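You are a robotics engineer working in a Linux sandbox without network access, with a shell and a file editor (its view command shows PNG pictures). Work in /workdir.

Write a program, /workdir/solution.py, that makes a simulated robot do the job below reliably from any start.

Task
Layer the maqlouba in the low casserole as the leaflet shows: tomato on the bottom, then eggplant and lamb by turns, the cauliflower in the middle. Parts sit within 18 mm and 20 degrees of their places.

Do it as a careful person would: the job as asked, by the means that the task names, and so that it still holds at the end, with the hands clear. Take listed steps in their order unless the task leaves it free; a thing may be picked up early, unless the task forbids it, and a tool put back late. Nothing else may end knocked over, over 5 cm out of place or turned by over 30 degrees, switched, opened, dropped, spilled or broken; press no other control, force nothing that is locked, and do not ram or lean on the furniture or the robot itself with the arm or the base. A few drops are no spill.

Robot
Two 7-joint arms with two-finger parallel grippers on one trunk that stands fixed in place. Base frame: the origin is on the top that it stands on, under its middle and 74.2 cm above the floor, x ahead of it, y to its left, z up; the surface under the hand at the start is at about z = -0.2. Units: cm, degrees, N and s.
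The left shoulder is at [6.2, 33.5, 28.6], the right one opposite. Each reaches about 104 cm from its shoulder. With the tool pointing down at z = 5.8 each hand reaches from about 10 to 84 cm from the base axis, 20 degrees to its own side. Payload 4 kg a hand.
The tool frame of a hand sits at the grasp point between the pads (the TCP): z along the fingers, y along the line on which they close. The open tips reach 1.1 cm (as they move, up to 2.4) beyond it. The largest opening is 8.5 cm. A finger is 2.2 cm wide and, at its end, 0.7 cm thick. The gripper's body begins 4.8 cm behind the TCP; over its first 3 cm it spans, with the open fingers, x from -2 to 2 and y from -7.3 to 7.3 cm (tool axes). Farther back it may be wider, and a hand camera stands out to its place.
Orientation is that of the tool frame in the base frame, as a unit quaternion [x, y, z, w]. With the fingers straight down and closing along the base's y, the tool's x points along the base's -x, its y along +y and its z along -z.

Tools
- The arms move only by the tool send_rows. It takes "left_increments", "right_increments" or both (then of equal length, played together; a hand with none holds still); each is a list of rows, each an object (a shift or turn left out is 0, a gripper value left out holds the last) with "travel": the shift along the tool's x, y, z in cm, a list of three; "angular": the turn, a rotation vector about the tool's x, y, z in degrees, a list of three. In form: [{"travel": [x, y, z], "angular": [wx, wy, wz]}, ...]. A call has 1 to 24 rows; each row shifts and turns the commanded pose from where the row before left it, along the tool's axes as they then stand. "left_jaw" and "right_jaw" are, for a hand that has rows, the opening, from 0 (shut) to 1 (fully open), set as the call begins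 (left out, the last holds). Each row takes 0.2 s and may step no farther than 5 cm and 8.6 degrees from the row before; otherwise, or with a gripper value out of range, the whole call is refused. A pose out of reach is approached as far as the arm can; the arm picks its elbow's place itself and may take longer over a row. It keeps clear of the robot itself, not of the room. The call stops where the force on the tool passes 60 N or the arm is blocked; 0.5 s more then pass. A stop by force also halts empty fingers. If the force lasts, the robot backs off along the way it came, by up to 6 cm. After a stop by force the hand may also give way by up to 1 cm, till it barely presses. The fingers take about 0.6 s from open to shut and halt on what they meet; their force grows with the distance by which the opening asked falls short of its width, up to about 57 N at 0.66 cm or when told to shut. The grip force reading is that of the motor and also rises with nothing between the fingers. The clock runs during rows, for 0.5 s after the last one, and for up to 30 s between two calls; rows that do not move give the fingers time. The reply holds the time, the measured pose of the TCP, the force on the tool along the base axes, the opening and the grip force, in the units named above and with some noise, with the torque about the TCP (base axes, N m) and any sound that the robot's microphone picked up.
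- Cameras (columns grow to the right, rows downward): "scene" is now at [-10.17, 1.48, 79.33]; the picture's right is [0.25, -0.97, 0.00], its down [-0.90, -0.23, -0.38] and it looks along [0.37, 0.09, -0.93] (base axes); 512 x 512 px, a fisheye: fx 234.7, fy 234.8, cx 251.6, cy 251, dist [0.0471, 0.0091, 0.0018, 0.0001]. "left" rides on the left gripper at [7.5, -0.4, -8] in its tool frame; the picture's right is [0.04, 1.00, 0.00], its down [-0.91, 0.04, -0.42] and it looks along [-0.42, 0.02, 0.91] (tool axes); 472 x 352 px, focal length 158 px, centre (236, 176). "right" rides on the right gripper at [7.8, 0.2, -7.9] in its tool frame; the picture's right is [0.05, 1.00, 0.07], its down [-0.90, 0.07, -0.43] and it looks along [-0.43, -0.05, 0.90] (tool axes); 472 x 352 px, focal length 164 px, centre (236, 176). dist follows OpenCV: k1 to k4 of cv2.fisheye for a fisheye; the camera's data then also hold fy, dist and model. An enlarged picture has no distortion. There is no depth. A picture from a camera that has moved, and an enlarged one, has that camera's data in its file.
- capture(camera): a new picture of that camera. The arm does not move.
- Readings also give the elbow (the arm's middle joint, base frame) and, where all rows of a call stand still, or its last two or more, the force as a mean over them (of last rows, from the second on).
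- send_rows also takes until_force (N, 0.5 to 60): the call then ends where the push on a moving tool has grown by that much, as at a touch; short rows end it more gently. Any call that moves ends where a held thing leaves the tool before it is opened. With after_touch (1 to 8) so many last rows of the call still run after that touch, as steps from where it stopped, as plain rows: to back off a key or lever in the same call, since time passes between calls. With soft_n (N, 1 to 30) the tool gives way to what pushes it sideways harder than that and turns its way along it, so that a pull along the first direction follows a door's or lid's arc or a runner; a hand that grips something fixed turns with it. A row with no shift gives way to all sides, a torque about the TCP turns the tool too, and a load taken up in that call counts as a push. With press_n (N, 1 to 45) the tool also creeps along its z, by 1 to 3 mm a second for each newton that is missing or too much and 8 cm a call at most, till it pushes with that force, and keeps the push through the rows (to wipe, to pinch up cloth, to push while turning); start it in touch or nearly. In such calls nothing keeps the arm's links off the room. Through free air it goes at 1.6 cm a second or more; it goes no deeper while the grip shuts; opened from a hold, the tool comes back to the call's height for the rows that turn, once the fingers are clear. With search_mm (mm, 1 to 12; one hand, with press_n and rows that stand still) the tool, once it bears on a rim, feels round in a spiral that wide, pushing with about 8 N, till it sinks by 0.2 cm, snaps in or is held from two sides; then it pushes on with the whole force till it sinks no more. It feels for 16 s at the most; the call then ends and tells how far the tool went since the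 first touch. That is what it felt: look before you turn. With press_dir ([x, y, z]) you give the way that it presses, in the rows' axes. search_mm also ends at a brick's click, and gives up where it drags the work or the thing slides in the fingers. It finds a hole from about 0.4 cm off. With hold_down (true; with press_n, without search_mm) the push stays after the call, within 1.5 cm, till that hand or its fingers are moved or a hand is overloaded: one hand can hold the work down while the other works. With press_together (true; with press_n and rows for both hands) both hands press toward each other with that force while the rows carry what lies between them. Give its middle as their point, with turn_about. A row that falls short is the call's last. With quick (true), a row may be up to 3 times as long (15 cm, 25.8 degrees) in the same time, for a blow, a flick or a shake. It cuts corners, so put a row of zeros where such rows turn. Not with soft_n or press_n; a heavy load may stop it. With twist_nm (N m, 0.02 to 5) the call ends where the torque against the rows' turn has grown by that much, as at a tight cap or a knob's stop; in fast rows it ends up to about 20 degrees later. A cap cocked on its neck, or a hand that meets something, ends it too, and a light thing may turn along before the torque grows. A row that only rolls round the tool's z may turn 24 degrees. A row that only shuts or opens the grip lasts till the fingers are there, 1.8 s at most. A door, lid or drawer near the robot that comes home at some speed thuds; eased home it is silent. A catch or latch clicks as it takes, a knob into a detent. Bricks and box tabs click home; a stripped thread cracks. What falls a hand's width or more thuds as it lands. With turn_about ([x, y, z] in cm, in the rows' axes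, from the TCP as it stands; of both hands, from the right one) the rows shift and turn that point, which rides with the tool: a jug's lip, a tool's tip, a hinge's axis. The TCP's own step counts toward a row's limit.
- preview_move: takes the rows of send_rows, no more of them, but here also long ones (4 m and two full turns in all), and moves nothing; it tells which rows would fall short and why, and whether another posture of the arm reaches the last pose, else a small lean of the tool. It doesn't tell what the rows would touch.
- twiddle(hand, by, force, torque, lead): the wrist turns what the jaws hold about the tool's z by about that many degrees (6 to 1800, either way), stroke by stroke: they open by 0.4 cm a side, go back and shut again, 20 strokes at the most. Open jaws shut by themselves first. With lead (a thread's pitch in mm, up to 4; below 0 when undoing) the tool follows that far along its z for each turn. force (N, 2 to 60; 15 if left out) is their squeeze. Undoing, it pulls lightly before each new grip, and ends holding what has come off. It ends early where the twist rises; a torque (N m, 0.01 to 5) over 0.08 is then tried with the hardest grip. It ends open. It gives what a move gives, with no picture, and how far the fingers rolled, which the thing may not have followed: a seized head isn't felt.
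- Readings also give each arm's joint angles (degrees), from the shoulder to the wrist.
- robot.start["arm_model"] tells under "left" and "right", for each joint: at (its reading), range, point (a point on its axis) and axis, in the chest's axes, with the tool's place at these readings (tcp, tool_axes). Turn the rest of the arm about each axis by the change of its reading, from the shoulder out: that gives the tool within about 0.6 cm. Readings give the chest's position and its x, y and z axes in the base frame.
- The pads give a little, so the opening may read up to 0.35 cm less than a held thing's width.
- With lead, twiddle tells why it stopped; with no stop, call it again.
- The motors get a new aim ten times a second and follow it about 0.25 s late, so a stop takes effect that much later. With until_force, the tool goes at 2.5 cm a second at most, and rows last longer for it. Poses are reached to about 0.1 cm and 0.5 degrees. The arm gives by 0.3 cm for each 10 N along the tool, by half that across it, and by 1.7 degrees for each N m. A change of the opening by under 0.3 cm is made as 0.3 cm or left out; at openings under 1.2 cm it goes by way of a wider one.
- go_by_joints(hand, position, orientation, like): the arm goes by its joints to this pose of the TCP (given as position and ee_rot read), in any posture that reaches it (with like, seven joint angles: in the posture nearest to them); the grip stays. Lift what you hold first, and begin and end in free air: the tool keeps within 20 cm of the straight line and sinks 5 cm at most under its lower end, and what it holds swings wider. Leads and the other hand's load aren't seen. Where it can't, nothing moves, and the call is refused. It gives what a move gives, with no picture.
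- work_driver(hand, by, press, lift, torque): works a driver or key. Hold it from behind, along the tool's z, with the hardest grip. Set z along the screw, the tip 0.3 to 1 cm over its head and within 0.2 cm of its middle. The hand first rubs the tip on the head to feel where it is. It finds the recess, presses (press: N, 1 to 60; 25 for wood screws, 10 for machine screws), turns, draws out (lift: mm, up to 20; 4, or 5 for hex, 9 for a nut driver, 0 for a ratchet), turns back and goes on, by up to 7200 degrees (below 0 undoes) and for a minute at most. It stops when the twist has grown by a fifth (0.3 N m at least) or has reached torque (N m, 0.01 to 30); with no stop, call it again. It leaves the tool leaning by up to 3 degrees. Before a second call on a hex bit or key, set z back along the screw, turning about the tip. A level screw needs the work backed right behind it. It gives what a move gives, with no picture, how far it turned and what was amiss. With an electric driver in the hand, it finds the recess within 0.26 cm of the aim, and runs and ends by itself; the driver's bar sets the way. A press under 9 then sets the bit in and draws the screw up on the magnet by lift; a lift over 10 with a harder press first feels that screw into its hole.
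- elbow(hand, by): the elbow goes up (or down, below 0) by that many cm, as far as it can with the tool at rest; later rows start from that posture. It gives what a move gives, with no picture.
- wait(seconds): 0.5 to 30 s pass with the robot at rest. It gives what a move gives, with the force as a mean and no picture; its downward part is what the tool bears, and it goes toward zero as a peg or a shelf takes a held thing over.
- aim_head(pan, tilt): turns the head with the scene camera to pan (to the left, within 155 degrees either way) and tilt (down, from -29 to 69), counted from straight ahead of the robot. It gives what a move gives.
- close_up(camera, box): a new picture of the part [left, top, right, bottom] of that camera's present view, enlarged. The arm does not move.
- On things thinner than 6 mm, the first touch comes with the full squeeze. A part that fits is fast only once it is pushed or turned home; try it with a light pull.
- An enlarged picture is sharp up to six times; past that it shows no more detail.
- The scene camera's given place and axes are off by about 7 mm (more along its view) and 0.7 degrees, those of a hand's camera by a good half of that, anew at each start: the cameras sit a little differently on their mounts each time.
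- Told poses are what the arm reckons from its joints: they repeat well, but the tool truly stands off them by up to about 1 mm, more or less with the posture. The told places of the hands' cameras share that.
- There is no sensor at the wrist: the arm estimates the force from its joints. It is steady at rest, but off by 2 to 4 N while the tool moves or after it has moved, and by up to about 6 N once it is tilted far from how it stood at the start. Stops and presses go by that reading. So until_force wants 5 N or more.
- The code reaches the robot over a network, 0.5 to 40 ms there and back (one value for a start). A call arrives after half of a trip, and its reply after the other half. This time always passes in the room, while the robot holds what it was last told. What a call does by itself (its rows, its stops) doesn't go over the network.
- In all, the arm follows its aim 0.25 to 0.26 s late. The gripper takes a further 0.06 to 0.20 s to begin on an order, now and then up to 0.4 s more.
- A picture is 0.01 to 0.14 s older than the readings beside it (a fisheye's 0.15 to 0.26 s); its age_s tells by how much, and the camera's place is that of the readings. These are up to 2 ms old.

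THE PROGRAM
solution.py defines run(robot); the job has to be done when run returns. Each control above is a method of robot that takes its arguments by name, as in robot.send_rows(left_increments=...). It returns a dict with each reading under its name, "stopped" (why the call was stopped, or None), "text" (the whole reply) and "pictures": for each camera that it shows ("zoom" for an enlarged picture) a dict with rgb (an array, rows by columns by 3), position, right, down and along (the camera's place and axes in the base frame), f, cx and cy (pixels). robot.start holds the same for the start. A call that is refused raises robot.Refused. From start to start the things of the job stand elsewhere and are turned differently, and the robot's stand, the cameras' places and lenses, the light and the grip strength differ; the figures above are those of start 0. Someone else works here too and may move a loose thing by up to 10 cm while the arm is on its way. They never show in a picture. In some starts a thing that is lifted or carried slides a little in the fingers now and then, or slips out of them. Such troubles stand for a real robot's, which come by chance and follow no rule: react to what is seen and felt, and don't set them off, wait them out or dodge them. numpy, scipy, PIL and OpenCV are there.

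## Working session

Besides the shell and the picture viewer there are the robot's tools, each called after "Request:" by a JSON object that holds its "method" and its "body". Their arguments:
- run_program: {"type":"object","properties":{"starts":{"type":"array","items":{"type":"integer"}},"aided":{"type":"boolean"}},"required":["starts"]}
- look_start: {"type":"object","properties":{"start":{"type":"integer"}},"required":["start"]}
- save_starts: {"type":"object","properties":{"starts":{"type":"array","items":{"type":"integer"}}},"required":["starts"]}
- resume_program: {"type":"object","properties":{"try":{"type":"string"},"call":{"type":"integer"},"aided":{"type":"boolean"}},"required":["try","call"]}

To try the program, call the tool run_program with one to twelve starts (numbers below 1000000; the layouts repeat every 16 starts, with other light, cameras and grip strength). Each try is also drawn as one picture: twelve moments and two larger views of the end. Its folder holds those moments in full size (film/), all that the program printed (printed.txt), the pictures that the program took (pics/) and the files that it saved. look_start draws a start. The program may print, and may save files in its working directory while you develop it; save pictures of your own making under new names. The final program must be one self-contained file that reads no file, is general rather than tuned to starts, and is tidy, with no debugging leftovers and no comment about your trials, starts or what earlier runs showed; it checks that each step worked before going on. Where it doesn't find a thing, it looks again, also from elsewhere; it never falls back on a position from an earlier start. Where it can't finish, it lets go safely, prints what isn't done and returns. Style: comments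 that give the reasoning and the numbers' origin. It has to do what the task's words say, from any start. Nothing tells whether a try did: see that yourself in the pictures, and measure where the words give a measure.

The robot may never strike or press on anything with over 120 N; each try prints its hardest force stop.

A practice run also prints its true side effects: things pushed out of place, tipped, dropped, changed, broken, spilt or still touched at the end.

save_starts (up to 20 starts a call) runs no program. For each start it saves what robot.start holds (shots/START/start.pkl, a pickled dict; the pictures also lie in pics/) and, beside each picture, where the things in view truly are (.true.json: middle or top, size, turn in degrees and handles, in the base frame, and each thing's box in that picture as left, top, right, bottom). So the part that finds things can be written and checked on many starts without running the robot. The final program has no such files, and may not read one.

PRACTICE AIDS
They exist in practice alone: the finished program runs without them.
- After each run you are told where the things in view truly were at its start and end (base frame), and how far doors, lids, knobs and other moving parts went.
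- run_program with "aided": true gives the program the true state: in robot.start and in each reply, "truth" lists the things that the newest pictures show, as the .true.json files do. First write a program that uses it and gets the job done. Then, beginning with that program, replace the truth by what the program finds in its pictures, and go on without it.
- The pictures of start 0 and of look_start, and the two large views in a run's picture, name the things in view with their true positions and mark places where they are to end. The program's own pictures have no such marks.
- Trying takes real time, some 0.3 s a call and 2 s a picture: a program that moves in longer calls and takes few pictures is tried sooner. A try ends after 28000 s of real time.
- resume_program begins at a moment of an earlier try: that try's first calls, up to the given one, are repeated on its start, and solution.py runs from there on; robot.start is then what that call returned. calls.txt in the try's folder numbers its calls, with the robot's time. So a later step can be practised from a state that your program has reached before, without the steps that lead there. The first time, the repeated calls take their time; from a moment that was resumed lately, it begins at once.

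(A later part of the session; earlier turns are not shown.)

```bash
cd /workdir && cat src/c_world.py
```

```text
# --------------------------------------------------------------------------------------------
# What is known of the table, and how much room a pose has on it
# --------------------------------------------------------------------------------------------
BLOCKED = 100.0         # costs from here on mean that a pose can't be used


@dataclass(eq=False)
class Piece:
    """A piece of food. Its axes run along its length, its width and its thickness."""
    kind: str
    scale: float
    centre: np.ndarray
    axes: np.ndarray = field(default_factory=lambda: np.eye(3))
    measured: bool = False      # whether its pose comes from close views
    score: float = 1.0          # how well its outline was seen
    tone: np.ndarray = None     # its brightness and colour
    fallen: bool = False        # whether it came to lie here by slipping from the fingers
    ledge: np.ndarray = None    # the way from its middle to a board's edge, if one is near

    @property
    def size(self):
        return self.scale * np.array(SIZES[self.kind])

    @property
    def tilt(self):
        return angle_between(self.axes[:, 2], UP)

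    def reach(self, directions):
        """How far it reaches from its middle along directions."""
        return self.scale * np.max(directions @ self.axes @ surface(self.kind).T, axis=-1)

    def moved(self, shift, axes):
        return replace(self, centre=shift + axes @ self.centre, axes=axes @ self.axes)

    def distance(self, points):
        local = np.abs((points - self.centre) @ self.axes)
        half = self.size / 2
        if self.kind != 'lamb':
            sideways = norm(local[..., :2]) - half[0]
        elif self.measured:
            sideways = np.max(local[..., :2] - half[:2], axis=-1)
        else:
            sideways = norm(local[..., :2]) - 1.1 * half[0]     # its turn isn't known
        # Heights are known better than outlines, so room above counts fourfold.
        over = local[..., 2] - half[2]
        return prism_distance(sideways, np.maximum(over, 4 * over))


@dataclass
class Pot:
    rim: np.ndarray         # the middle of the rim
    scale: float
    far_handle: float       # its bearing

    @property
    def table(self):
        return self.rim[2] - POT_HEIGHT * self.scale

    @property
    def floor(self):
        return self.rim - POT_DEPTH * self.scale * UP

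    def holds(self, point):
        return level_distance(point, self.rim) < RIM_RADIUS * self.scale

    def places(self):
        """The pieces as they are to lie, each with the number of its step."""
        places = []
        for step, (kind, share, bearings) in enumerate(STEPS):
            height = SIZES[kind][2] / 2 + (kind != 'tomato') * SIZES['tomato'][2]
            for outward in self.far_handle + np.array(bearings, float):
                offset = self.scale * (share * RIM_RADIUS * heading(outward) + height * UP)
                places.append((step, Piece(kind, self.scale, self.floor + offset,
                                           turn_about(UP, outward - 90), measured=True)))
        return places

    def distance(self, points, solid=True):
        local = np.abs((points - self.rim) @ turn_about(UP, self.far_handle)) / self.scale
        over = (points[..., 2] - self.rim[2]) / self.scale
        outside = norm(local[..., :2]) - RIM_RADIUS
        wall = outside if solid else np.maximum(outside, -outside - RIM_WIDTH)
        handle = np.maximum(local[..., 0] - HANDLE_REACH, local[..., 1] - HANDLE_HALF_WIDTH)
        # The handles lie within 2.5 cm under the rim.
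        handle = prism_distance(np.maximum(handle, -outside), np.maximum(over, -over - 2.5))
        return self.scale * np.minimum(prism_distance(wall, over), handle)


@dataclass
class Leaflet:
    foot: np.ndarray        # the middle of its lower edge
    backward: float         # the bearing in which it leans

    def local(self, points):
        """Coordinates backward, to the left and upward from the foot."""
        return (points - self.foot) @ turn_about(UP, self.backward)

    def on_sheet(self, right, up):
        lean = np.radians(LEAFLET_LEAN)
        local = np.stack([up * np.sin(lean), -right, up * np.cos(lean)], axis=-1)
        return self.foot + local @ turn_about(UP, self.backward).T

    def distance(self, points):
        back, left, up = np.moveaxis(self.local(points), -1, 0)
        lean = np.radians(LEAFLET_LEAN)
        wedge = np.maximum.reduce([up * np.sin(lean) - back * np.cos(lean), back - LEAFLET_DEPTH,
                                   up - LEAFLET_LENGTH * np.cos(lean)])
        return prism_distance(wedge, np.abs(left) - LEAFLET_WIDTH / 2)


def prism_distance(a, b):
    """The signed distance from a solid, given those along two directions at right angles."""
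    return np.hypot(np.maximum(a, 0), np.maximum(b, 0)) + np.minimum(np.maximum(a, b), 0)


def tightness(value, least, ample):
    """A cost that is 0 for an ample value, 1 for the least acceptable one, and blocks beyond."""
    shortfall = np.maximum((ample - value) / (ample - least), 0)
    return shortfall ** 2 * np.where(shortfall > 1, BLOCKED, 1)


def hand_balls(arm, opening):
    """The hand as balls (x, y, z, radius) in the tool frame, measured on pictures of it."""
    half, tip = opening / 2, tip_reach(opening)
    pad = [(x, half + y, tip - back, 0) for x in (-1.1, 0, 1.1) for y in (0, 0.7)
           for back in (0, 1.2, 2.5)]
    backing = [(x, half + 1.3, tip - back, 0) for x in (-0.7, 0.7) for back in (0.6, 1.6, 2.8)]
    knuckle = [(x, half + 0.9, tip - 4.5, 0.8) for x in (-0.7, 0.7)]
    link = [ball for x in (-0.4, 0.4)
            for ball in np.linspace((x, half + 2.4, tip - 5.0, 0.7), (x, 6.1, -8.2, 0.7), 5)]
    body = [(0, 2, -6.8, 2), (0, 2, -8.6, 2.2), (2.7, 2.7, -10, 0), (-5.3, 1.6, -8.4, 0),
            (-5.3, 1.6, -12, 0), (6.3, 3, -15, 1.7)]
    side = np.array([*pad, *backing, *knuckle, *link, *body])
    wrist = [(0, 0, -z, 4.2) for z in (13, 17, 21, 25)] + [(0, 0, -arm.hand, 5.5)]
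    camera = [(*(arm.mount.position - 1.7 * arm.mount.axes[:, 2]), 2.1)]
    return np.vstack([side, side * [1, -1, 1, 1], wrist, camera])


def segment_distance(points, a, b):
    share = np.clip(dot(points - a, b - a) / dot(b - a, b - a), 0, 1)
    return norm(points - a - share[..., None] * (b - a))


class World:
    """The things on the table as last seen, and the choice of poses and paths among them."""

    def __init__(self, arms, pot, leaflet):
        self.arms, self.pot, self.leaflet = arms, pot, leaflet
        self.outside = []       # pieces outside the casserole, sure and unsure ones
        self.inside = []        # pieces in the casserole, in their places or not
        self.clearings = []     # flat, free spots from which pieces were taken
        self.failed = []        # (arm, position, axes) of poses at which something went wrong
        # Walls aren't looked for. The leaflet stands square to the table, and the stretch to its
        # left and right in which things have been seen is taken as free.
        self.free = [0.0, 0.0]
        for arm in arms:
            self.note_free(arm.shoulder, 8.0)
        self.visited = [arm.shoulder for arm in arms]       # points at which hands have been

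    def note_free(self, point, radius=0.0):
        left = self.leaflet.local(point)[1]
        self.free = [min(self.free[0], left - radius), max(self.free[1], left + radius)]

    def note_visit(self, arm):
        self.visited += list(arm.extremes(arm.position, arm.axes))

    def known_part(self, arm, poses):
        """How many of a path's first poses go no farther to the side than hands have been."""
        been = self.leaflet.local(np.array(self.visited))[:, 1]
        for count, pose in enumerate(poses):
            left = self.leaflet.local(arm.extremes(*pose))[:, 1]
            if left.min() < been.min() - 0.5 or left.max() > been.max() + 0.5:
                return count
        return len(poses)

    def depth_in_free(self, points):
        back, left, _ = np.moveaxis(self.leaflet.local(points), -1, 0)
        return np.minimum.reduce([left - self.free[0], self.free[1] - left,
                                  LEAFLET_DEPTH - 5 - back])

    def other(self, arm):
        return self.arms[1 - self.arms.index(arm)]

    def travel_height(self, arm):
        """The TCP's least height on the way: what hangs under it clears the rim by 2 cm."""
        return self.pot.rim[2] + (3.5 if arm.held is None else 5.5)

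    def frame_distance(self, points):
        """From the robot's fixed parts: the mast, which leans back to the head, its foot and its
        plate, and the arms' columns."""
        from_mast, height = norm(points[..., :2]), points[..., 2]
        parts = [segment_distance(points, 10 * UP, np.array([-16, 0, 75])) - 2.5,
                 prism_distance(from_mast - 4.8, height - 10),
                 prism_distance(from_mast - 7.0, np.abs(height - 13) - 3)]
        parts += [segment_distance(points, at_height(arm.shoulder, 0), arm.shoulder)
                  - np.interp(height, (15, 24), (4.8, 7)) for arm in self.arms]
        return np.minimum.reduce(parts)

    def sight_clearance(self, point, cameras):
        """How far the lines of sight to a point pass from the big things that could hide it."""
        lines = point + np.linspace(0.03, 0.8, 25)[:, None] * (cameras - point)[..., None, :]
        return np.minimum.reduce([self.frame_distance(lines), self.leaflet.distance(lines),
                                  self.pot.distance(lines, solid=False)]).min(axis=-1)

    @staticmethod
    def strain(arm, position, axes):
        """The cost of poses for the joints. The elbow's range lets the wrist be 24.3 to 73.5 cm
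        from the shoulder; near a stop or with a straight wrist the elbow would swing out."""
        wrist, _, twist, bend, roll = arm.posture(position, axes)
        span = norm(wrist - arm.shoulder)
        return (tightness(span, 26.5, 31) + tightness(span, 72.5, 67)
                + tightness(level_distance(wrist, arm.shoulder), 14, 20)
                + tightness(np.abs(twist), 100, 60) + tightness(bend, 113, 100)
                + 0.5 * tightness(bend, 5, 15) + tightness(np.abs(roll), 160, 95))

    def cost(self, arm, position, axes, opening, held=None, target=None, passing=False):
        """The cost of each of many poses. The fingers may carry `held` (given in the tool frame);
        `target` is no obstacle. A hand that is only passing stays out of the casserole and
        farther from things."""
        total = self.strain(arm, position, axes)
        usable = passing | (total < BLOCKED)
        position, axes = position[usable], axes[usable]
        balls = hand_balls(arm, opening)
        if held is not None:
            edge = heading(np.arange(0.0, 360, 45)) * (held.size - held.size[2]) / 2
            balls = np.vstack([balls, np.column_stack(
                [held.centre + edge @ held.axes.T, np.full(8, held.size[2] / 2)])])
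        points = position[:, None] + balls[:, :3] @ np.swapaxes(axes, 1, 2)
        wrist, elbow = arm.posture(position, axes)[:2]
        forearm = np.stack([wrist + share * (elbow - wrist) for share in (0.25, 0.5)], axis=1)
        points = np.concatenate([points, forearm], axis=1)
        radii = np.append(balls[:, 3], [4.5, 4.5])
        # Only fingertips at work may go lower than the boards' tops.
        at_work = np.append(balls[:, 2] > -2.0, [False, False]) & (not passing)
        height = points[..., 2] - self.pot.table

        def gap(distances):
            return np.min(distances - radii, axis=1)

        other = self.other(arm)
        joints = [other.position, *other.posture(other.position, other.axes)[:2], other.shoulder]
        robot = [segment_distance(points, a, b) - radius
                 for a, b, radius in zip(joints, joints[1:], (10, 7, 7))]
        extra = 1.0 if passing else 0.0
        cost = (tightness(gap(self.pot.distance(points, passing)), 0.3 + extra, 1.3 + 2 * extra)
                + 2 * tightness(gap(self.leaflet.distance(points)), 1.2, 4.0)
                + tightness(gap(np.minimum.reduce([*robot, self.frame_distance(points)])), 1.5, 4.5)
                + tightness(gap(height + np.where(at_work, 1.0, -BOARD_THICKNESS)), 0.8, 1.1))
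        for piece in self.outside + self.inside:
            near = norm(position - piece.centre) < 20
            if piece is not target and near.any() and (piece.measured or piece.score > SURE_SPOT):
                least, ample = (-0.15, 0.6) if piece.measured else (-0.5, 1.3)
                cost[near] += tightness(gap(piece.distance(points[near])),
                                        least + extra, ample + extra)
        # A wall may stand a hand's width beyond the outermost piece, and a sill or shelf may
        # jut from it, so the wrist should rather not lean out.
        room = gap(self.depth_in_free(points) + np.interp(height, (12, 18), (5, 1)))
        total[usable] += cost + 10 * tightness(room, -8, 0)
        return total

    def distrust(self, arm, position, axes):
        """A cost for poses like those that failed, so that the next try is a different one."""
        cost = np.zeros(len(position))
        for failed_arm, failed_position, failed_axes in self.failed:
            if failed_arm is arm:
                alike = dot(axes[:, :, 1], failed_axes[:, 1])
                cost += ((level_distance(position, failed_position) < 3)
                         * (2 * alike ** 4 + 0.5 * np.maximum(alike, 0)))
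        return cost

    def route(self, arm, position, axes):
        """The cheapest of some paths to a pose: direct, or higher, nearer or farther round."""
        start, goal = arm.polar(), arm.to_polar(position, axes)
        paths = [[start, goal]]
        for inward, height in zip(*grid((0, 7, 15, -7), (0, 16, 22, 33))):
            bends = np.array([0.9 * start + 0.1 * goal, 0.1 * start + 0.9 * goal])
            bends[:, 0] -= inward
            bends[:, 2] = max(height, start[2], goal[2])
            paths.append([start, *bends, goal])
        passable = []
        for corners in paths:
            poses = arm.curve(corners)
            costs = self.cost(arm, *map(np.array, zip(*poses)),
                              FULL_OPENING if arm.held is None else arm.opening, arm.held,
                              passing=True)
            worse = costs.max() - max(costs[0], costs[-1])
            if worse < 0.2 and costs.max() < BLOCKED:
                return poses
            if worse < BLOCKED / 3:
                passable.append((costs.sum() + 0.05 * len(poses), poses))
        if not passable:
            raise NoPath('no path is free')
        return min(passable, key=lambda path: path[0])[1]

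    def viewpoints(self, arm, point, height, unlike=()):
        """A few poses, best first, that put the camera about `height` over a point and a little
        beside it, far from the camera places `unlike`."""
        level = bearing(point - arm.shoulder)
        roll, lean, offset, side = grid(around(120, 30), (-45, -30, -15, 0, 15, 30),
                                        (6, 9, 13), np.arange(0, 360, 30))
        axes = (turn_about(heading(level + 90), lean) @ turn_about(UP, level + roll)
                @ FINGERS_DOWN)
        camera = point + height * UP + offset[:, None] * heading(level + side)
        position = camera - axes @ arm.mount.position
        # The fingertips come into the picture 35 degrees from the tool's z, and the picture ends
        # 22 degrees on the other side; the point needs some 12 degrees of room round it.
        sight = np.einsum('ni,nij->nj', point - camera, axes)
        toward_fingers = np.degrees(np.arctan2(-sight[:, 0], sight[:, 2]))
        sideways = np.degrees(np.arctan2(np.abs(sight[:, 1]), sight[:, 2]))
        cost = (tightness(toward_fingers, 25, 16) + tightness(toward_fingers, -8, 6)
                + tightness(sideways, 38, 25))
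        for earlier in unlike:
            cost += tightness(norm(camera - earlier), 0.35 * height, 0.75 * height)
        keep = cost < BLOCKED
        cost = (0.5 * cost + (lean / 60) ** 2 + (offset / 30) ** 2)[keep]
        position, axes = position[keep], axes[keep]
        cost += (self.cost(arm, position, axes, FULL_OPENING, passing=True)
                 + np.minimum(self.sight_clearance(point, camera[keep]) - 2.5, 0) ** 2 / 2
                 + np.abs(arm.posture(position, axes)[4] - arm.polar()[5]) / 300
                 + self.distrust(arm, position, axes))
        return [(position[i], axes[i]) for i in np.argsort(cost)[:6] if cost[i] < BLOCKED]

    def over_pot(self, arm, roll, rim):
        """A pose in whose tool frame the rim's middle lies at `rim`."""
        level = bearing(self.pot.rim - arm.shoulder)
        lean = around(45, 5.0)
        axes = (turn_about(heading(level + 90), lean) @ turn_about(UP, level + roll)
                @ FINGERS_DOWN)
        position = self.pot.rim - axes @ rim
        cost = self.cost(arm, position, axes, FULL_OPENING, passing=True) + (lean / 40) ** 2
        if cost.min() >= BLOCKED:
            raise NoPath("the hand can't look down on the casserole")
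        return position[np.argmin(cost)], axes[np.argmin(cost)]

    def resting_pose(self, arm, point):
        """A roomy pose that leaves the casserole and a point to the other arm; of nearly equal
        ones, that in which the arm is already."""
        distance, direction, roll = grid((19, 24, 30), around(90, 10), (-45, 0, 45))
        level = np.zeros_like(roll)
        position, axes = arm.from_polar(
            np.column_stack([distance, direction, level + 24, level, level, roll]))
        apart = np.minimum(*(segment_distance(*(at_height(each, 0) for each in
                                                (position, work, self.other(arm).shoulder)))
                             for work in (self.pot.rim, point)))
        cost = (self.cost(arm, position, axes, FULL_OPENING, passing=True)
                + (np.minimum(apart - 38, 0) / 10) ** 2 + (np.abs(direction) + np.abs(roll)) / 500
                + self.distrust(arm, position, axes) + 0.5 * (norm(position - arm.position) > 1))
        return position[np.argmin(cost)], axes[np.argmin(cost)]
```

```bash
cd /workdir && cat src/g_job.py
```

```text
# --------------------------------------------------------------------------------------------
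# The job
# --------------------------------------------------------------------------------------------
class Job:
    def __init__(self, robot):
        self.robot = robot
        self.arms = [Arm(robot, side) for side in ('left', 'right')]
        self.world = None
        self.busy = None        # the arm that worked last
        self.empty = []         # points at which a close look found nothing
        self.prepared = False
        self.searches = self.setbacks = self.slips = 0      # since a piece last came to its place

    # ---- moving --------------------------------------------------------------------------

    def travel(self, arm, position, axes):
        """Go to a pose over the things on the table; empty fingers open on the way. Farther to
        the side than ever before, the hand goes slowly and feels for a wall."""
        world = self.world
        clear = world.travel_height(arm)
        if arm.position[2] < clear - 1.5:
            arm.go(arm.line(at_height(arm.position, clear)))
        try:
            poses = world.route(arm, position, axes)
            known = world.known_part(arm, poses)
            opening = FULL_OPENING if arm.held is None else None
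            arm.go(poses[:known], opening)
            arm.go(poses[known:], opening, until_force=2 * TOUCH_FORCE)
            world.note_visit(arm)
        except Setback:
            world.failed.append((arm, position, axes))
            raise
        finally:
            arm.raise_elbow()

    def rest(self, arm, point):
        """Take an arm out of the way of work at a point and at the casserole."""
        position, axes = self.world.resting_pose(arm, point)
        if norm(position - arm.position) > 1:
            self.travel(arm, position, axes)

    def use(self, arm, point):
        self.rest(self.world.other(arm), point)
        self.busy = arm
        return arm

    def bother(self, arm, point):
        """The effort of bringing something from a point, more for each failure there."""
        failures = sum(each is arm and level_distance(position, point) < 8
                       for each, position, _ in self.world.failed)
        return effort(arm, point) + effort(arm, self.world.pot.rim) / 2 + 0.6 * failures

    def arm_for(self, point):
        return self.use(min(self.arms, key=lambda arm: self.bother(arm, point)
                            - 0.3 * (arm is self.busy)), point)

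    def fold(self, arm):
        """Draw a hand in and up, where it hides little and looks down on the arm's own foot. It
        comes straight in before it swings, since a wall may be near."""
        distance, direction = arm.polar()[:2]
        arm.go(arm.curve([arm.polar(), [min(distance, 36), direction, 33, 0, 0, 0]]))
        arm.raise_elbow()
        arm.go(arm.curve([arm.polar(), [18, direction, 47, 0, 0, 0], [18, 0, 47, 0, 0, 0]]))

    # ---- looking -------------------------------------------------------------------------

    def overlook(self):
        """Fold the arms; return the casserole and the leaflet as the head sees them, and enlarged
        views of the table with their middles."""
        for arm in self.arms:
            self.fold(arm)
        for pan, tilt in ((-10, 60), (25, 50), (-45, 50)):
            self.robot.aim_head(pan=pan, tilt=tilt)
            scene = View.of(self.robot.capture(camera='scene')['pictures']['scene'])
            # The search covers what both arms reach, on the top that the robot stands on.
            pot, seen = find_rim(scene, Pot(np.array([40, 0, POT_DEPTH]), 0.97, 0), 40, 0.12)
            leaflet, read = find_leaflet(scene, pot)
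            if min(seen, read) > 0.35:
                break
        else:
            raise Setback("the casserole and the leaflet aren't seen")
        tiles = []
        for back, left in product((-19, 17), (-40, 0, 40)):
            middle = at_height(pot.rim, 0) + turn_about(UP, leaflet.backward) @ [back, left, 0]
            reply = self.robot.close_up(camera='scene', box=scene.box_round(circle(middle, 25)))
            tiles.append((View.of(reply['pictures']['zoom']), middle))
        # The hands see what the mast and the arms' columns hide from the head.
        hidden = [(arm, np.array([13, np.sign(arm.shoulder[1]) * out, 0]))
                  for arm in self.arms for out in (12, 52)]
        return pot, leaflet, tiles, [(arm.view(circle(at, 22)), at) for arm, at in hidden]

    def take_stock(self, seen_pot, leaflet, head_tiles, hand_tiles):
        """Find the food in the views from `overlook`."""
        world = self.world
        # The head camera's error shows at the casserole, unless that has been moved since.
        error = world.pot.rim - seen_pot.rim
        error *= norm(error) < 4
        world.leaflet = replace(leaflet, foot=leaflet.foot + error)
        world.outside, self.empty = [], []
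        for view, middle in head_tiles:
            self.note_spots(replace(view, position=view.position + error), middle, 25)
        for view, middle in hand_tiles:
            self.note_spots(view, middle, 22)

    def note_spots(self, view, middle, span):
        """Add what a view shows outside the casserole to the known pieces."""
        world = self.world
        spots = [piece for piece in
                 spot(view, at_height(middle, world.pot.table + 2), span, world.pot.scale)
                 if world.sight_clearance(piece.centre, view.position) > -1.5
                 and world.pot.distance(piece.centre) > 0
                 and world.leaflet.distance(piece.centre) > 0
                 and world.leaflet.local(piece.centre)[0] < LEAFLET_DEPTH
                 and piece.centre[0] > -6       # the table ends behind the robot's feet
                 and all(level_distance(piece.centre, point) > 2 for point in self.empty)]
        for piece in spots:
            if piece.score > SURE_SPOT:
                world.note_free(piece.centre)
        world.outside = distinct(world.outside + spots)
        world.clearings = [point for point in world.clearings if all(
            level_distance(piece.centre, point) > 6 for piece in spots if piece.score > SURE_SPOT)]
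        return spots

    def look(self, arm, point, earlier=(), height=19.0):
        """A view down on a point from another side than the earlier ones."""
        for pose in self.world.viewpoints(arm, point, height, [view.position for view in earlier]):
            try:
                self.travel(arm, *pose)
            except NoPath:
                continue
            return arm.view(circle(point, 0.55 * height))
        self.world.failed.append((arm, point, np.zeros((3, 3))))
        raise Setback("the hand can't look at a place")

    def inspect(self, arm, guess):
        """Measure a piece outside the casserole and its neighbours. If it isn't there, look over
        the surroundings for it and return None."""
        world = self.world
        point = at_height(guess.centre, world.pot.table + 2)
        views = [self.look(arm, point)]
        for _ in range(2):
            views.append(self.look(arm, point, views))
            world.outside = [piece for piece in world.outside
                             if level_distance(piece.centre, point) > 3.2]
            spots = [piece for view in views for piece in self.note_spots(view, point, 11)]
            gauge = Gauge(views, point)
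            found = []
            for piece in distinct(spots):
                same = [each.centre for each in spots if norm(each.centre - piece.centre) < 3.2]
                if len(same) > 1:
                    found.append(gauge.identify(replace(piece, centre=np.mean(same, axis=0))))
            found = distinct(filter(None, found))
            world.outside = found + [
                old for old in world.outside
                if all(level_distance(old.centre, new.centre) > 3.2 for new in found)]
            for piece in found:
                if level_distance(piece.centre, point) < 3.2:
                    piece.ledge = gauge.ledge(piece, world.pot.table + BOARD_THICKNESS)
                    return piece
            if guess.score < SURE_SPOT:
                break
        world.outside = [piece for piece in world.outside
                         if level_distance(piece.centre, point) > 3.2]
        self.empty.append(point)
        if guess.score > SURE_SPOT:
            self.note_spots(self.look(arm, point, height=34), point, 20)
        return None

    def review(self, arm):
        """Measure all that should be in the casserole."""
        world = self.world
        middle = world.pot.floor + 2 * UP
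        views = [self.look(arm, middle, height=22)]
        for _ in range(2):
            views.append(self.look(arm, middle, views, height=22))
            found, missing = recognise(world.inside, views, world.pot)
            places = [place for _, place in world.pot.places()]
            if not missing and all(any(in_place(piece, place) for place in places)
                                   for piece in found):
                break
            if len(views) == 2 and self.locate_pot(arm):
                return
        world.inside = found
        if missing:
            self.note_spots(self.look(arm, middle, height=40), middle, 25)

    def locate_pot(self, arm):
        """Measure the casserole anew; return whether it has moved. What is in it went along."""
        world, old = self.world, self.world.pot
        self.travel(arm, *world.over_pot(arm, 0, (0, 0, 26)))
        new, _ = fit_rim([arm.view()], old, height_doubt=0.001, camera_doubt=0.001)
        if norm(new.rim - old.rim) < 0.3 and abs(new.far_handle - old.far_handle) < 2.5:
            return False
        world.pot = replace(new, scale=old.scale)
        axes = turn_about(UP, new.far_handle - old.far_handle)
        world.inside = [replace(piece.moved(new.rim - axes @ old.rim, axes), measured=False)
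                        for piece in world.inside]
        return True

    def calibrate(self, arm):
        """Find the error of a hand camera's mounting, and with it the casserole. Views with the
        hand turned, shifted and lowered give all but the height; a touch of the floor adds that."""
        world = self.world
        views = []
        for roll, rim in ((0, (0, 0, 28)), (-90, (3, 0, 19)), (0, (3, 12, 19)), (90, (3, 0, 19)),
                          (0, (3, -12, 19)), (0, (5, 0, 14))):
            with suppress(NoPath):
                self.travel(arm, *world.over_pot(arm, roll, rim))
                views.append(arm.told_view(circle(world.pot.rim, 17)))
        if len(views) < 3:
            raise Setback("the hand can't look at the casserole from enough sides")
        world.pot, _ = fit_rim(views, world.pot, height_doubt=1.0, camera_doubt=0.4)
        floor, axes = world.pot.floor, arm.axes
        self.travel(arm, at_height(floor, world.travel_height(arm) + 1), axes)
        arm.go(arm.line(floor + (tip_reach(2.0) + 1.8) * UP), opening=2.0)
        if not arm.feel_way_to(arm.position - 3.5 * UP):
            raise Setback("the casserole's floor isn't felt")
        position, axes = arm.measured_pose()
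        felt = position[2] - np.abs(axes[2]) @ [PAD_HALF_WIDTH, 0, tip_reach(arm.opening)]
        world.pot, arm.camera_error = fit_rim(
            views, replace(world.pot, rim=world.pot.rim + (felt - floor[2]) * UP),
            height_doubt=0.02, camera_doubt=0.4)

    def search(self):
        """Look for missing food: by turns from the head, and with the hands all over the table."""
        world = self.world
        self.searches += 1
        if self.searches % 2:
            for arm in self.arms:
                self.rest(arm, world.pot.rim)
            self.take_stock(*self.overlook())
            return
        for left, back in product((-42, -14, 14, 42), (-25, -5, 15)):
            point = world.pot.floor + turn_about(UP, world.leaflet.backward) @ [back, left, 0]
            if world.frame_distance(point) > 3:
                with suppress(Setback):
                    self.note_spots(self.look(self.arm_for(point), point, height=34), point, 20)

    # ---- handling ------------------------------------------------------------------------

    def pick(self, arm, piece):
        world = self.world
        grasp = plan_grasp(world, arm, piece)
        if grasp is None:
            world.failed.append((arm, piece.centre, np.zeros((3, 3))))
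            raise Setback(f'no grasp of the {piece.kind} has room')
        near = grasp.position + LIFT * grasp.upward
        self.travel(arm, at_height(near, max(near[2], world.travel_height(arm))), grasp.axes)
        try:
            arm.go(arm.line(near), grasp.opening)
            gauge = Gauge([arm.view(circle(piece.centre, 6))], piece.centre)
            seen = gauge.refine(piece, (1, 1, 0.01), (0.1, 0.1, 0.1))
            if norm(seen.centre - piece.centre) > 0.5 or seen.score < 0.6 * FITS[piece.kind]:
                raise Setback(f"the {piece.kind} isn't where it was")
            if arm.feel_way_to(grasp.position) > 0.3:
                raise Setback(f'a finger met something beside the {piece.kind}')
        except Setback:
            world.failed.append((arm, grasp.position, grasp.axes))
            piece.measured = False
            arm.follow(arm.line(near))
            raise
        # One slip may be chance; after more the pads are taken to be slick.
        arm.grip(grasp.width, GRIP_FORCES[piece.kind] + 0.4 * np.clip(self.slips - 1, 0, 3))
        arm.held = grasp.held
        arm.held_width = grasp.width if piece.kind in SLICE_PROFILES else arm.opening + 0.1
        if piece in world.inside:
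            world.inside.remove(piece)
        else:
            world.outside.remove(piece)
            if piece.ledge is None and angle_between(grasp.upward, UP) < 5:
                world.clearings.append(piece.centre - piece.reach(-UP) * UP)
        arm.go(arm.line(near, step=1.0))

    def check_grip(self, arm):
        """See how the piece sits in the fingers, which it may have slid in or slipped out of."""
        world, held = self.world, arm.held
        where = held.moved(arm.position, arm.axes)
        view = arm.view(circle(where.centre, 4.5))
        view = replace(view, position=(view.position - arm.position) @ arm.axes,
                       axes=arm.axes.T @ view.axes)
        seen = find_in_hand(view, held, arm.opening / arm.held_width)
        # The pads' edges alone give an outline some support, and a tomato may press very lightly.
        if arm.grip_force > IDLE_FORCE or seen.score > FITS[held.kind] + 0.03:
            arm.held = seen if convincing(seen) else held
            return
        arm.held = None
        self.slips += 1
        arm.set_jaws(FULL_OPENING if arm.position[2] > world.pot.rim[2] else arm.held_width + 0.6)
        fallen = replace(where, centre=at_height(where.centre, world.pot.table + 2),
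                         axes=np.eye(3), measured=False, score=1.0, fallen=True)
        (world.inside if world.pot.holds(fallen.centre) else world.outside).append(fallen)
        raise Setback(f"the {held.kind} isn't in the fingers")

    def lay_down(self, arm):
        world = self.world
        height = world.travel_height(arm)
        if arm.position[2] < height - 1.5:
            arm.go(arm.line(at_height(arm.position, height)))
        for _ in range(4):
            self.check_grip(arm)
            release = plan_release(world, arm, arm.held, arm.held_width)
            if release.position is None:
                raise Setback(f'there is no room to lay the {arm.held.kind} down')
            above = at_height(release.position, height)
            if norm(above - arm.position) > 2 or norm(turn_vector(arm.axes.T @ release.axes)) > 20:
                self.travel(arm, above, release.axes)
            elif (not world.pot.holds(above) or stands_still(arm.view(), world.pot)
                  or not self.locate_pot(arm)):
                break
        else:
            raise Setback(f'the {arm.held.kind} or the casserole keeps moving')
        arm.go(arm.line(above, release.axes))
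        arm.go(arm.line(release.position + 3 * UP))
        if arm.feel_way_to(release.position) > max(0.7, arm.held.size[2] / 3):
            world.failed.append((arm, release.position, release.axes))
            raise Setback(f'the {arm.held.kind} met something on its way down')
        laid = replace(arm.held.moved(arm.position, arm.axes), measured=False, score=1.0,
                       fallen=False)
        arm.set_jaws(arm.held_width + 0.6)
        arm.held = None
        (world.inside if world.pot.holds(laid.centre) else world.outside).append(laid)
        arm.go(arm.line(above, step=1.5))

    # ---- the order of things -------------------------------------------------------------

    def prepare(self):
        pot, leaflet, *tiles = self.overlook()
        self.world = World(self.arms, replace(pot, far_handle=leaflet.backward), leaflet)
        self.take_stock(pot, leaflet, *tiles)       # roughly, to learn where the table is free
        for arm in self.arms:
            self.calibrate(self.use(arm, pot.rim))
        self.take_stock(pot, leaflet, *tiles)
        self.prepared = True

    def likeliest(self, kind):
        """The piece outside that is surest to be of a kind and easiest to bring, or None."""
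        def rank(piece):
            doubt = 0 if piece.kind == kind else 2 + min(unlikeness(kind, piece.tone), 9) / 3
            return (doubt + 4 * (not piece.measured and piece.score < SURE_SPOT) - piece.score
                    + min(self.bother(arm, piece.centre) for arm in self.arms))

        def possible(piece):
            if piece.measured:
                return piece.kind == kind
            # Each search in vain admits fainter spots. Glare makes slices look like the floret.
            return (piece.score > SURE_SPOT - 0.03 * (1 + self.searches)
                    and self.world.depth_in_free(piece.centre) > -10
                    and (piece.kind in (kind, 'cauliflower')
                         or unlikeness(kind, piece.tone) < UNLIKE - 1 + self.searches))

        return min(filter(possible, self.world.outside), key=rank, default=None)

    def step(self):
        """Do the next thing; return whether the job is done."""
        world = self.world
        holding = [arm for arm in self.arms if arm.held is not None]
        if not self.prepared:
            self.prepare()
        elif holding:
            self.lay_down(holding[0])
        elif not all(piece.measured for piece in world.inside):
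            self.review(self.use(self.busy, world.pot.rim) if self.setbacks < 2
                        else self.arm_for(world.pot.rim))
        elif stray := in_the_way(world):
            self.pick(self.arm_for(stray.centre), stray)
        elif places := next_places(world):
            guess = self.likeliest(places[0].kind)
            if guess is None:
                # It may also have fallen into the casserole unseen.
                world.inside.append(replace(places[0], measured=False, fallen=True))
                self.search()
                raise Setback(f'no more {places[0].kind} was in sight')
            arm = self.arm_for(guess.centre)
            piece = self.inspect(arm, guess)
            if piece is not None and piece.kind == places[0].kind:
                self.pick(arm, piece)
        else:
            return True
        return False

    def work(self):
        """Step on until the job is done or many steps have brought it no further."""
        fewest, idle = np.inf, 0
        while idle < 40 and self.setbacks < 14:
            try:
                if self.step():
                    return
            except Setback as setback:
                print(f'Trying again: {setback}.')
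                self.setbacks += 1
            idle += 1
            if self.prepared and len(open_places(self.world)) < fewest:
                fewest = len(open_places(self.world))
                idle = self.searches = self.setbacks = self.slips = 0

    def wind_up(self):
        """Put down what is still held, take the hands away and tell what isn't done."""
        if self.world is None:
            print('Not done: nothing has been laid.')
            return
        for arm in self.arms:
            with suppress(Setback, self.robot.Refused):
                if arm.held is not None:
                    arm.feel_way_to(at_height(arm.position, self.world.pot.table))
                    arm.set_jaws(arm.held_width + 0.6)
                    arm.held = None
                self.rest(arm, self.world.pot.rim)
        for step, place in open_places(self.world):
            print(f'Not done: step {step + 2} of the leaflet lacks a piece of {place.kind}.')


def run(robot):
    job = Job(robot)
    try:
        job.work()
    except robot.Refused as refusal:
        print(f'Stopping: {refusal}')
    job.wind_up()
```

```bash
cd /workdir && cat src/f_plan.py; cat dev/trace.py; cat dev/sum.py
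```

```text
# --------------------------------------------------------------------------------------------
# Planning: what is to be moved next, how to grip it and how to lay it down
# --------------------------------------------------------------------------------------------
# The grip for each kind: about twice its weight, and far under the 7 N that dent soft food.
GRIP_FORCES = {'tomato': 0.5, 'eggplant': 1.0, 'lamb': 1.0, 'cauliflower': 0.9}
LIFT = 4.0          # the first way off its seat goes along a piece's own axis
DETOUR = 5.0        # the cost of putting a piece down outside to grip it anew


@dataclass
class Grasp:
    cost: float
    position: np.ndarray
    axes: np.ndarray
    upward: np.ndarray      # the normal of the face that the piece lies on
    width: float
    opening: float
    held: Piece             # the piece in the tool frame


@dataclass
class Release:
    cost: float
    position: np.ndarray
    axes: np.ndarray


def in_place(piece, place):
    """The task allows 1.8 cm and 20 degrees; the rest of that is left for errors of measurement.
    Slices are alike on both faces, and only the lamb has a length."""
    turned = np.abs(wrap(angle_between(piece.axes.T, place.axes.T), 180))
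    tilt = turned[2] if piece.kind in SLICE_PROFILES else piece.tilt
    return (piece.kind == place.kind and not piece.fallen and tilt < 15
            and norm(piece.centre - place.centre) < 1.3
            and (piece.kind != 'lamb' or turned[0] < 15))


def lies_on(upper, lower):
    return (upper.centre[2] > lower.centre[2] + 0.4
            and level_distance(upper.centre, lower.centre) < (upper.size[1] + lower.size[1]) / 2)


def open_places(world):
    return [(step, place) for step, place in world.pot.places()
            if not any(in_place(piece, place) for piece in world.inside)]


def next_places(world):
    """The open places of the leaflet's first unfinished step."""
    places = open_places(world)
    return [place for step, place in places if step == places[0][0]]


def in_the_way(world):
    """The topmost piece in the casserole that is out of place or lies on one that is, or None."""
    strays = [piece for piece in world.inside
              if not any(in_place(piece, place) for _, place in world.pot.places())]
    return max((piece for piece in world.inside
                if any(piece is stray or lies_on(piece, stray) for stray in strays)),
               key=lambda piece: piece.centre[2], default=None)


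def plan_release(world, arm, held, width, source=None):
    """The cheapest pose at which to let go of a piece: over one of the next places, or else over
    a clearing. `source` is where the piece lies now, if it hasn't been taken yet."""
    targets = [(0.0, place, (0, 180) if held.kind == 'lamb' else np.arange(0, 360, 15))
               for place in next_places(world) if place.kind == held.kind and not held.fallen]
    # One regrip turns a chunk by at most a quarter, so it may have to rest on a side first.
    for tip in LAMB_RESTS[:3 if held.kind == 'lamb' else 1]:
        lying = replace(held, axes=turn(tip))
        for clearing in sorted(world.clearings, key=lambda point: effort(arm, point))[:3]:
            targets.append((DETOUR * (1 + 2 * any(tip)) + 3 * effort(arm, clearing),
                            replace(lying, centre=clearing + lying.reach(-UP) * UP),
                            np.arange(0, 360, 30)))
    best = Release(BLOCKED, None, None)
    for detour, target, spins in targets:
        if detour >= best.cost:
            continue
        # A piece may be let go a little tilted or off its place if that gives the hand room. On a
        # clearing the floret may be tilted more: from up to 48 degrees it falls on its cut face.
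        leeway = 60 if detour and held.kind == 'cauliflower' else 20
        spin, slack, offset = grid(spins, around(leeway, 10.0), around(0.6, 0.3))
        axes = (turn_about(UP, spin) @ target.axes @ held.axes.T
                @ turn_about(np.array([0, 1, 0]), slack))
        position = (target.centre + offset[:, None] * unit(at_height(target.axes[:, 1], 0))
                    - axes @ held.centre)
        # The piece ends on the surface, unless the pads would touch that first.
        down = -axes[:, 2]
        pads = tip_reach(width) * down[:, 2] + np.abs(down[:, :2]) @ [PAD_HALF_WIDTH, width / 2]
        position[:, 2] = (target.centre[2] - target.reach(-UP)
                          + np.maximum(down @ held.centre + held.reach(down), pads + 0.1))
        cost = (detour + leeway / 7 * (slack / leeway) ** 2 + (offset / 0.6) ** 2 + (1 - down[:, 2])
                + world.cost(arm, position, axes, width + 0.6, held, source)
                + world.strain(arm, at_height(position, world.travel_height(arm)), axes) / 2
                + world.distrust(arm, position, axes))
        if source is None:      # of nearly equal poses, the nearest
            cost += (level_distance(position, arm.position) / 60
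                     + norm(turn_vector(arm.axes.T @ axes)) / 300)
        i = np.argmin(cost)
        if cost[i] < best.cost:
            best = Release(cost[i], position[i], axes[i])
    return best


def grasps(world, arm, piece, skew):
    """For each way of holding a piece, the grasp with most room. The jaws of a piece that isn't
    round from above are turned by `skew` from the best directions."""
    standing = np.argmax(np.abs(piece.axes[2])) if piece.kind == 'lamb' else 2
    upward = piece.axes[:, standing] * np.sign(piece.axes[2, standing])
    height = piece.size[standing]
    if piece.kind == 'lamb':
        sides = (turn_about(upward, skew) @ piece.axes).T
        widths = np.maximum(piece.size, piece.reach(sides) + piece.reach(-sides))
        ways = [(sign * sides[[i]], widths[i])
                for i in range(3) if i != standing for sign in (1, -1)]
        upward = UP if standing != 2 and angle_between(upward, UP) < 14 else upward
    elif piece.kind == 'cauliflower' and piece.tilt > 90:
        # It is righted about the line on which the jaws close, as the hand leans farthest so.
        hinge = heading(bearing(np.cross(UP, upward)) + skew)
        ways, upward = [(sign * hinge[None], piece.size[0]) for sign in (1, -1)], UP
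    else:
        ways = [] if skew else [(heading(np.arange(0.0, 360, 10)) @ piece.axes.T, piece.size[0])]
    # Which face is up can't be told well on a chunk that leans steeply, so it counts as fallen
    # until it has been put down on a clearing.
    taken = replace(piece, fallen=piece.kind == 'lamb' and angle_between(upward, UP) > 25)
    # How high over the piece's underside the pads end, and the cost of that choice.
    gaps = {'lamb': ((0.7, 0), (1.6, 0.7)), 'cauliflower': ((0.45, 0),)}.get(piece.kind,
                                                                            ((0.2, 0),))
    for (closing, width), (gap, shallow), tilt in product(ways, gaps, around(45, 7.5)):
        across = unit(np.cross(upward, closing))
        closing = np.cross(across, upward)
        axes = (np.stack([across, closing, np.cross(across, closing)], axis=-1)
                @ turn([0, tilt, 0]))
        # A tilted pad stands on a corner. Its cross-section at the height of the grip is centred
        # on the piece.
        rise, slope = max(height / 2 - gap, 0.6), np.radians(abs(tilt) + 1e-6)
        middle = min(rise / np.tan(2 * slope),
                     PAD_HALF_WIDTH / np.cos(slope) - rise * np.tan(slope))
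        side = 1 if tilt >= 0 else -1
        position = (piece.centre + (gap - height / 2) * upward
                    + side * (PAD_HALF_WIDTH * axes[..., 0] - middle * across)
                    - tip_reach(width - 0.15) * axes[..., 2])
        above = at_height(position + LIFT * upward, world.travel_height(arm))
        common = (shallow + (tilt / 30) ** 2 + world.distrust(arm, position, axes)
                  + world.cost(arm, above, axes, width + 1.8, target=piece) / 2
                  + 6 * closing[:, 2] ** 2)
        options = []
        for opening, narrow in ((width + 1.8, 0), (width + 0.9, 0.6)):
            cost = common + narrow + world.cost(arm, position, axes, opening, target=piece)
            if piece.ledge is not None and gap < BOARD_THICKNESS:
                finger = np.abs(unit(piece.ledge) @ axes)[:, :2] @ [1.5, opening / 2 + 1.3]
                cost += np.clip(finger + 0.3 - norm(piece.ledge), 0, 1) * 3
            i = np.argmin(cost)
            options.append(Grasp(cost[i], position[i], axes[i], upward, width, opening,
                                 taken.moved(-position[i] @ axes[i], axes[i].T)))
        yield min(options, key=lambda grasp: grasp.cost)


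def plan_grasp(world, arm, piece):
    """The grasp for which taking the piece and laying it down cost least together, or None."""
    best, least = None, BLOCKED
    for skew in (0, 15, -15, 30, -30, 45):
        awry = np.sqrt(abs(skew))       # such a grip may turn the piece, so it is a late resort
        if awry >= least:
            break
        for grasp in sorted(grasps(world, arm, piece, skew), key=lambda each: each.cost):
            if awry + grasp.cost >= least:
                break
            release = plan_release(world, arm, grasp.held, grasp.width, piece)
            if awry + grasp.cost + release.cost < least:
                best, least = grasp, awry + grasp.cost + release.cost
    return best


def effort(arm, point):
    """Roughly how awkward a point is for an arm; it works best some 45 cm from its foot."""
    return ((level_distance(point, arm.shoulder) - 45) / 25) ** 2




# ---- development tracing (not part of the final program) ----
import sys, time, pickle, traceback
_run = run
def run(robot):
    real = sys.stdout
    sys.stdout = open('log.txt', 'w', buffering=1); np.set_printoptions(suppress=True, linewidth=220, precision=2)
    T = {}; REC = []; G = globals()
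    def plain(o):
        if isinstance(o, (View, Piece, Pot, Leaflet)): return dict({k: plain(v) for k, v in o.__dict__.items()}, cls=type(o).__name__)
        if isinstance(o, (list, tuple)): return [plain(v) for v in o]
        if isinstance(o, Arm): return o.side
        return o
    truth = []; now = [0]
    for n in ('capture', 'close_up', 'send_rows', 'elbow', 'wait'):
        def mk(f, n=n):
            def g(**k):
                r = f(**k); now[0] = r.get('time', now[0])
                if n in ('capture', 'close_up') and r.get('truth'): truth[:] = r['truth']
                if r.get('stopped') and 'as much as was asked' not in r['stopped']: print('   STOP', r['stopped'][:150])
                if 'sound' in r['text'].lower(): print('   SOUND', [l for l in r['text'].split('\n') if 'sound' in l.lower()])
                return r
            return g
        setattr(robot, n, mk(getattr(robot, n)))
    def err(p):
        if p is None: return 'None'
        s = f'{p.kind[:4]} {p.centre} t{p.tilt:.0f} s{p.score:.2f}' + (' ledge' if p.ledge is not None else '')
        c = [t for t in truth if t['name'].startswith(p.kind)]
        if c:
            t = min(c, key=lambda t: norm(p.centre - t['centre'])); s += f" err {p.centre - t['centre']} T{t['tilt']}"
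        return s
    def hook(owner, name, after):
        f = owner[name] if isinstance(owner, dict) else getattr(owner, name)
        def g(*a, **k):
            t = time.process_time(); r = f(*a, **k); T[name] = T.get(name, 0) + time.process_time() - t; after(r, *a, **k); return r
        if isinstance(owner, dict): owner[name] = g
        else: setattr(owner, name, g)
    J = []
    hook(Job, '__init__', lambda r, j, *a: J.append(j))
    hook(Job, 'calibrate', lambda r, j, a: print('calibrate', a.side, j.world.pot, a.camera_error))
    hook(Job, 'take_stock', lambda r, j, *a: (REC.append(('stock', plain(a), plain(j.world.pot))), print('stock', j.world.leaflet, np.array(j.world.free), ' '.join(f'{p.kind[0]}({p.centre[0]:.0f},{p.centre[1]:.0f}){p.score*100:.0f}' for p in j.world.outside))))
    last = []
    hook(Gauge, '__init__', lambda r, g, v, p: last.__setitem__(slice(None), list(v)))
    hook(Job, 'inspect', lambda r, j, a, g: (REC.append(('inspect', plain([last, g, r, j.world.pot]), list(truth))), print(f'{now[0]:.0f}s inspect', a.side, g.kind[:4], g.centre, len(last), '->', err(r))))
    def pg(r, w, a, p):
        print('  grasp', r and f'c{r.cost:.2f} w{r.width:.1f} o{r.opening:.1f} lean{angle_between(r.axes[:, 2], -UP):.0f} dir{bearing(r.axes[:, 1]):.0f} held{r.held.centre} j{np.round(a.posture(r.position, r.axes)[2:])}')
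    hook(G, 'plan_grasp', pg)
    hook(G, 'plan_release', lambda r, w, a, h, wd, src=None: src is None and print('  release', f'c{r.cost:.2f}', r.position, r.axes is not None and f'lean{angle_between(r.axes[:, 2], -UP):.0f} j{np.round(a.posture(r.position, r.axes)[2:])}'))
    def ih(r, v, h, sq):
        a = [a for a in J[0].arms if a.held is not None][0]
        REC.append(('hand', plain([[v], h, r, a.position, a.axes, sq]), list(truth)))
        print('  hand', r and f'd{r.centre - h.centre} r{turn_vector(r.axes @ h.axes.T).round()}', err(r and r.moved(a.position, a.axes)), f"w{a.opening - a.held_width:.2f} F{float(a.read('finger_force')):.1f}")
    hook(G, 'find_in_hand', ih)
    hook(Gauge, 'refine', lambda r, g, p, *a, **k: a and a[0] == (1, 1, 0.01) and (REC.append(('near', plain([g.views, p, r]), list(truth))), print('  near', r.centre - p.centre, f's{r.score:.2f}')))
    hook(Arm, 'feel_way_to', lambda r, a, p: r and print('  touched, left', round(r, 2), a.read('wrist_force')))
    hook(Arm, 'squeeze', lambda r, a, o: print(f"  jaws {o:.2f} -> {a.opening:.2f} F{float(a.read('finger_force')):.1f}", a.read('wrist_force')))
    hook(G, 'stands_still', lambda r, v, p: (REC.append(('still', plain([v, p, r]))), r or print('  POT?')))
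    hook(Job, 'locate_pot', lambda r, j, a: print('  locate_pot', r, j.world.pot))
    def rc(r, e, v, m):
        REC.append(('review', plain([e, v, m, r, J[0].world.pot]), list(truth)))
        pl = [p for _, p in J[0].world.pot.places()]
        print('  review', len(v), ' '.join(f"{p.kind[0]}{min(norm(p.centre - q.centre) for q in pl if q.kind == p.kind):.1f}/{p.score*100:.0f}" + ('' if any(in_place(p, q) for q in pl) else '!') for p in r[0]), 'MISSING ' * len(r[1]), '|', err(r[0][-1]) if r[0] else '')
    hook(G, 'recognise', rc)
    def dump(why, extra=None):
        w = J[0].world
        if w is None: return
        arms = [dict({k: plain(v) for k, v in a.__dict__.items() if k not in ('robot', 'readings')}, readings={k: v for k, v in a.readings.items() if k not in ('pictures', 'truth')}) for a in w.arms]
        REC.append(('world', why, arms, {k: plain(v) for k, v in w.__dict__.items() if k != 'arms'}, plain(extra), now[0]))
    def guard(owner, name):
        f = getattr(owner, name)
        def g(*a, **k):
            try: return f(*a, **k)
            except Setback as e:
                if not hasattr(e, 'told'):
                    e.told = 1; dump(name + ': ' + str(e), a[1:])
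                    if not isinstance(e, NoPath) or 'look' not in [x.name for x in traceback.extract_stack()]: print('   in', '>'.join(x.name for x in traceback.extract_stack() if x.name not in ('g', 'run', 'work', 'step') and 'solution' in x.filename), name, *(x.side for x in a if isinstance(x, Arm)), len(REC) - 1)
                raise
        setattr(owner, name, g)
    for o, n in ((World, 'route'), (Job, 'travel'), (Job, 'look'), (Job, 'pick'), (Job, 'lay_down')): guard(o, n)
    hook(Arm, 'follow', lambda r, a, p, *_, **k: r == 'the arm fell short' and print('   short', a.side, a.position, p[-1][0], len(p), a.read('joint angles'), [l for l in a.readings['text'].split('\n') if not l.startswith(('left_', 'right_', 'chest', 'head', 'time'))]))
    t0 = time.time()
    try:
        _run(robot)
    except Exception:
        traceback.print_exc(file=sys.stdout); real.write(traceback.format_exc()[-900:])
    print('cpu', {k: round(v) for k, v in T.items() if v > 1}, round(time.process_time()), 'real', round(time.time() - t0))
    pickle.dump(REC, open('rec.pkl', 'wb'))
    sys.stdout = real
import sys,glob,re,numpy as np
def vec(s): return np.array([float(x) for x in s.split()])
for d in sorted(glob.glob(f'/workdir/runs/{int(sys.argv[1]):03d}_start'+(sys.argv[2] if len(sys.argv)>2 else '*'))):
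    L=open(d+'/log.txt').read().split('\n'); print('==',d.split('/')[-1]); t=''; out=[]; last=''; ez=[]
    for l in L:
        l=l.replace(' ledge',''); m=re.search(r'err \[(.*?)\] T(\d+)',l); bad=False
        if m:
            e=vec(m[1]); bad=np.linalg.norm(e)>.5 or abs(int(re.findall(r' t(\d+) s',l)[-1])-int(m[2]))>9
        if 'inspect' in l:
            t=l.split()[0]
            if m: ez.append(e[2])
            if bad or 'None' in l: out.append(l)
        elif l.startswith('  review'):
            last=l
            if '!' in l or 'MISS' in l or bad: out.append(t+' review '+l.split()[1]+' '+' '.join(w for w in l.split() if '!' in w or 'MISS' in w)+(l.split('|')[1] if bad else ''))
        elif l.startswith('  hand'):
            if bad or np.linalg.norm(vec(re.search(r'd\[(.*?)\]',l)[1]))>.6 or float(l.split('F')[-1])<.25: out.append(t+l)
        elif l.startswith('  jaws'):
            if float(re.search(r'F([\d.]+)',l)[1])>5: out.append(t+l)
        elif l.startswith(('  grasp','  release')):
            if 'None' in l or float(re.search(r' c([\d.]+)',l)[1])>3.5: out.append(t+l)
        elif l.startswith(('  near','stock','calibrate','  locate_pot False')) or (l.startswith('  touched') and not t): pass
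        elif 'STOP' in l and 'held thing' in l:
            if 'in row 1 ' in l or 'in row' not in l: out.append(t+' SPIKE?')
        elif l.startswith('  touched') and float(l.split()[2])<.3: pass
        elif l.startswith('cpu'): out.append(l[l.index('}')+1:])
        elif l: out.append(t+' '+l.replace('Trying again: ','~').replace('; the commanded pose is now the measured one',''))
    for l in out[:int(sys.argv[3]) if len(sys.argv)>3 else 22]: print(re.sub(r' +',' ',l)[:170])
    print(len(out),'lines; ez',np.round([min(ez),max(ez)],2) if ez else '',last.split('|')[0])
```

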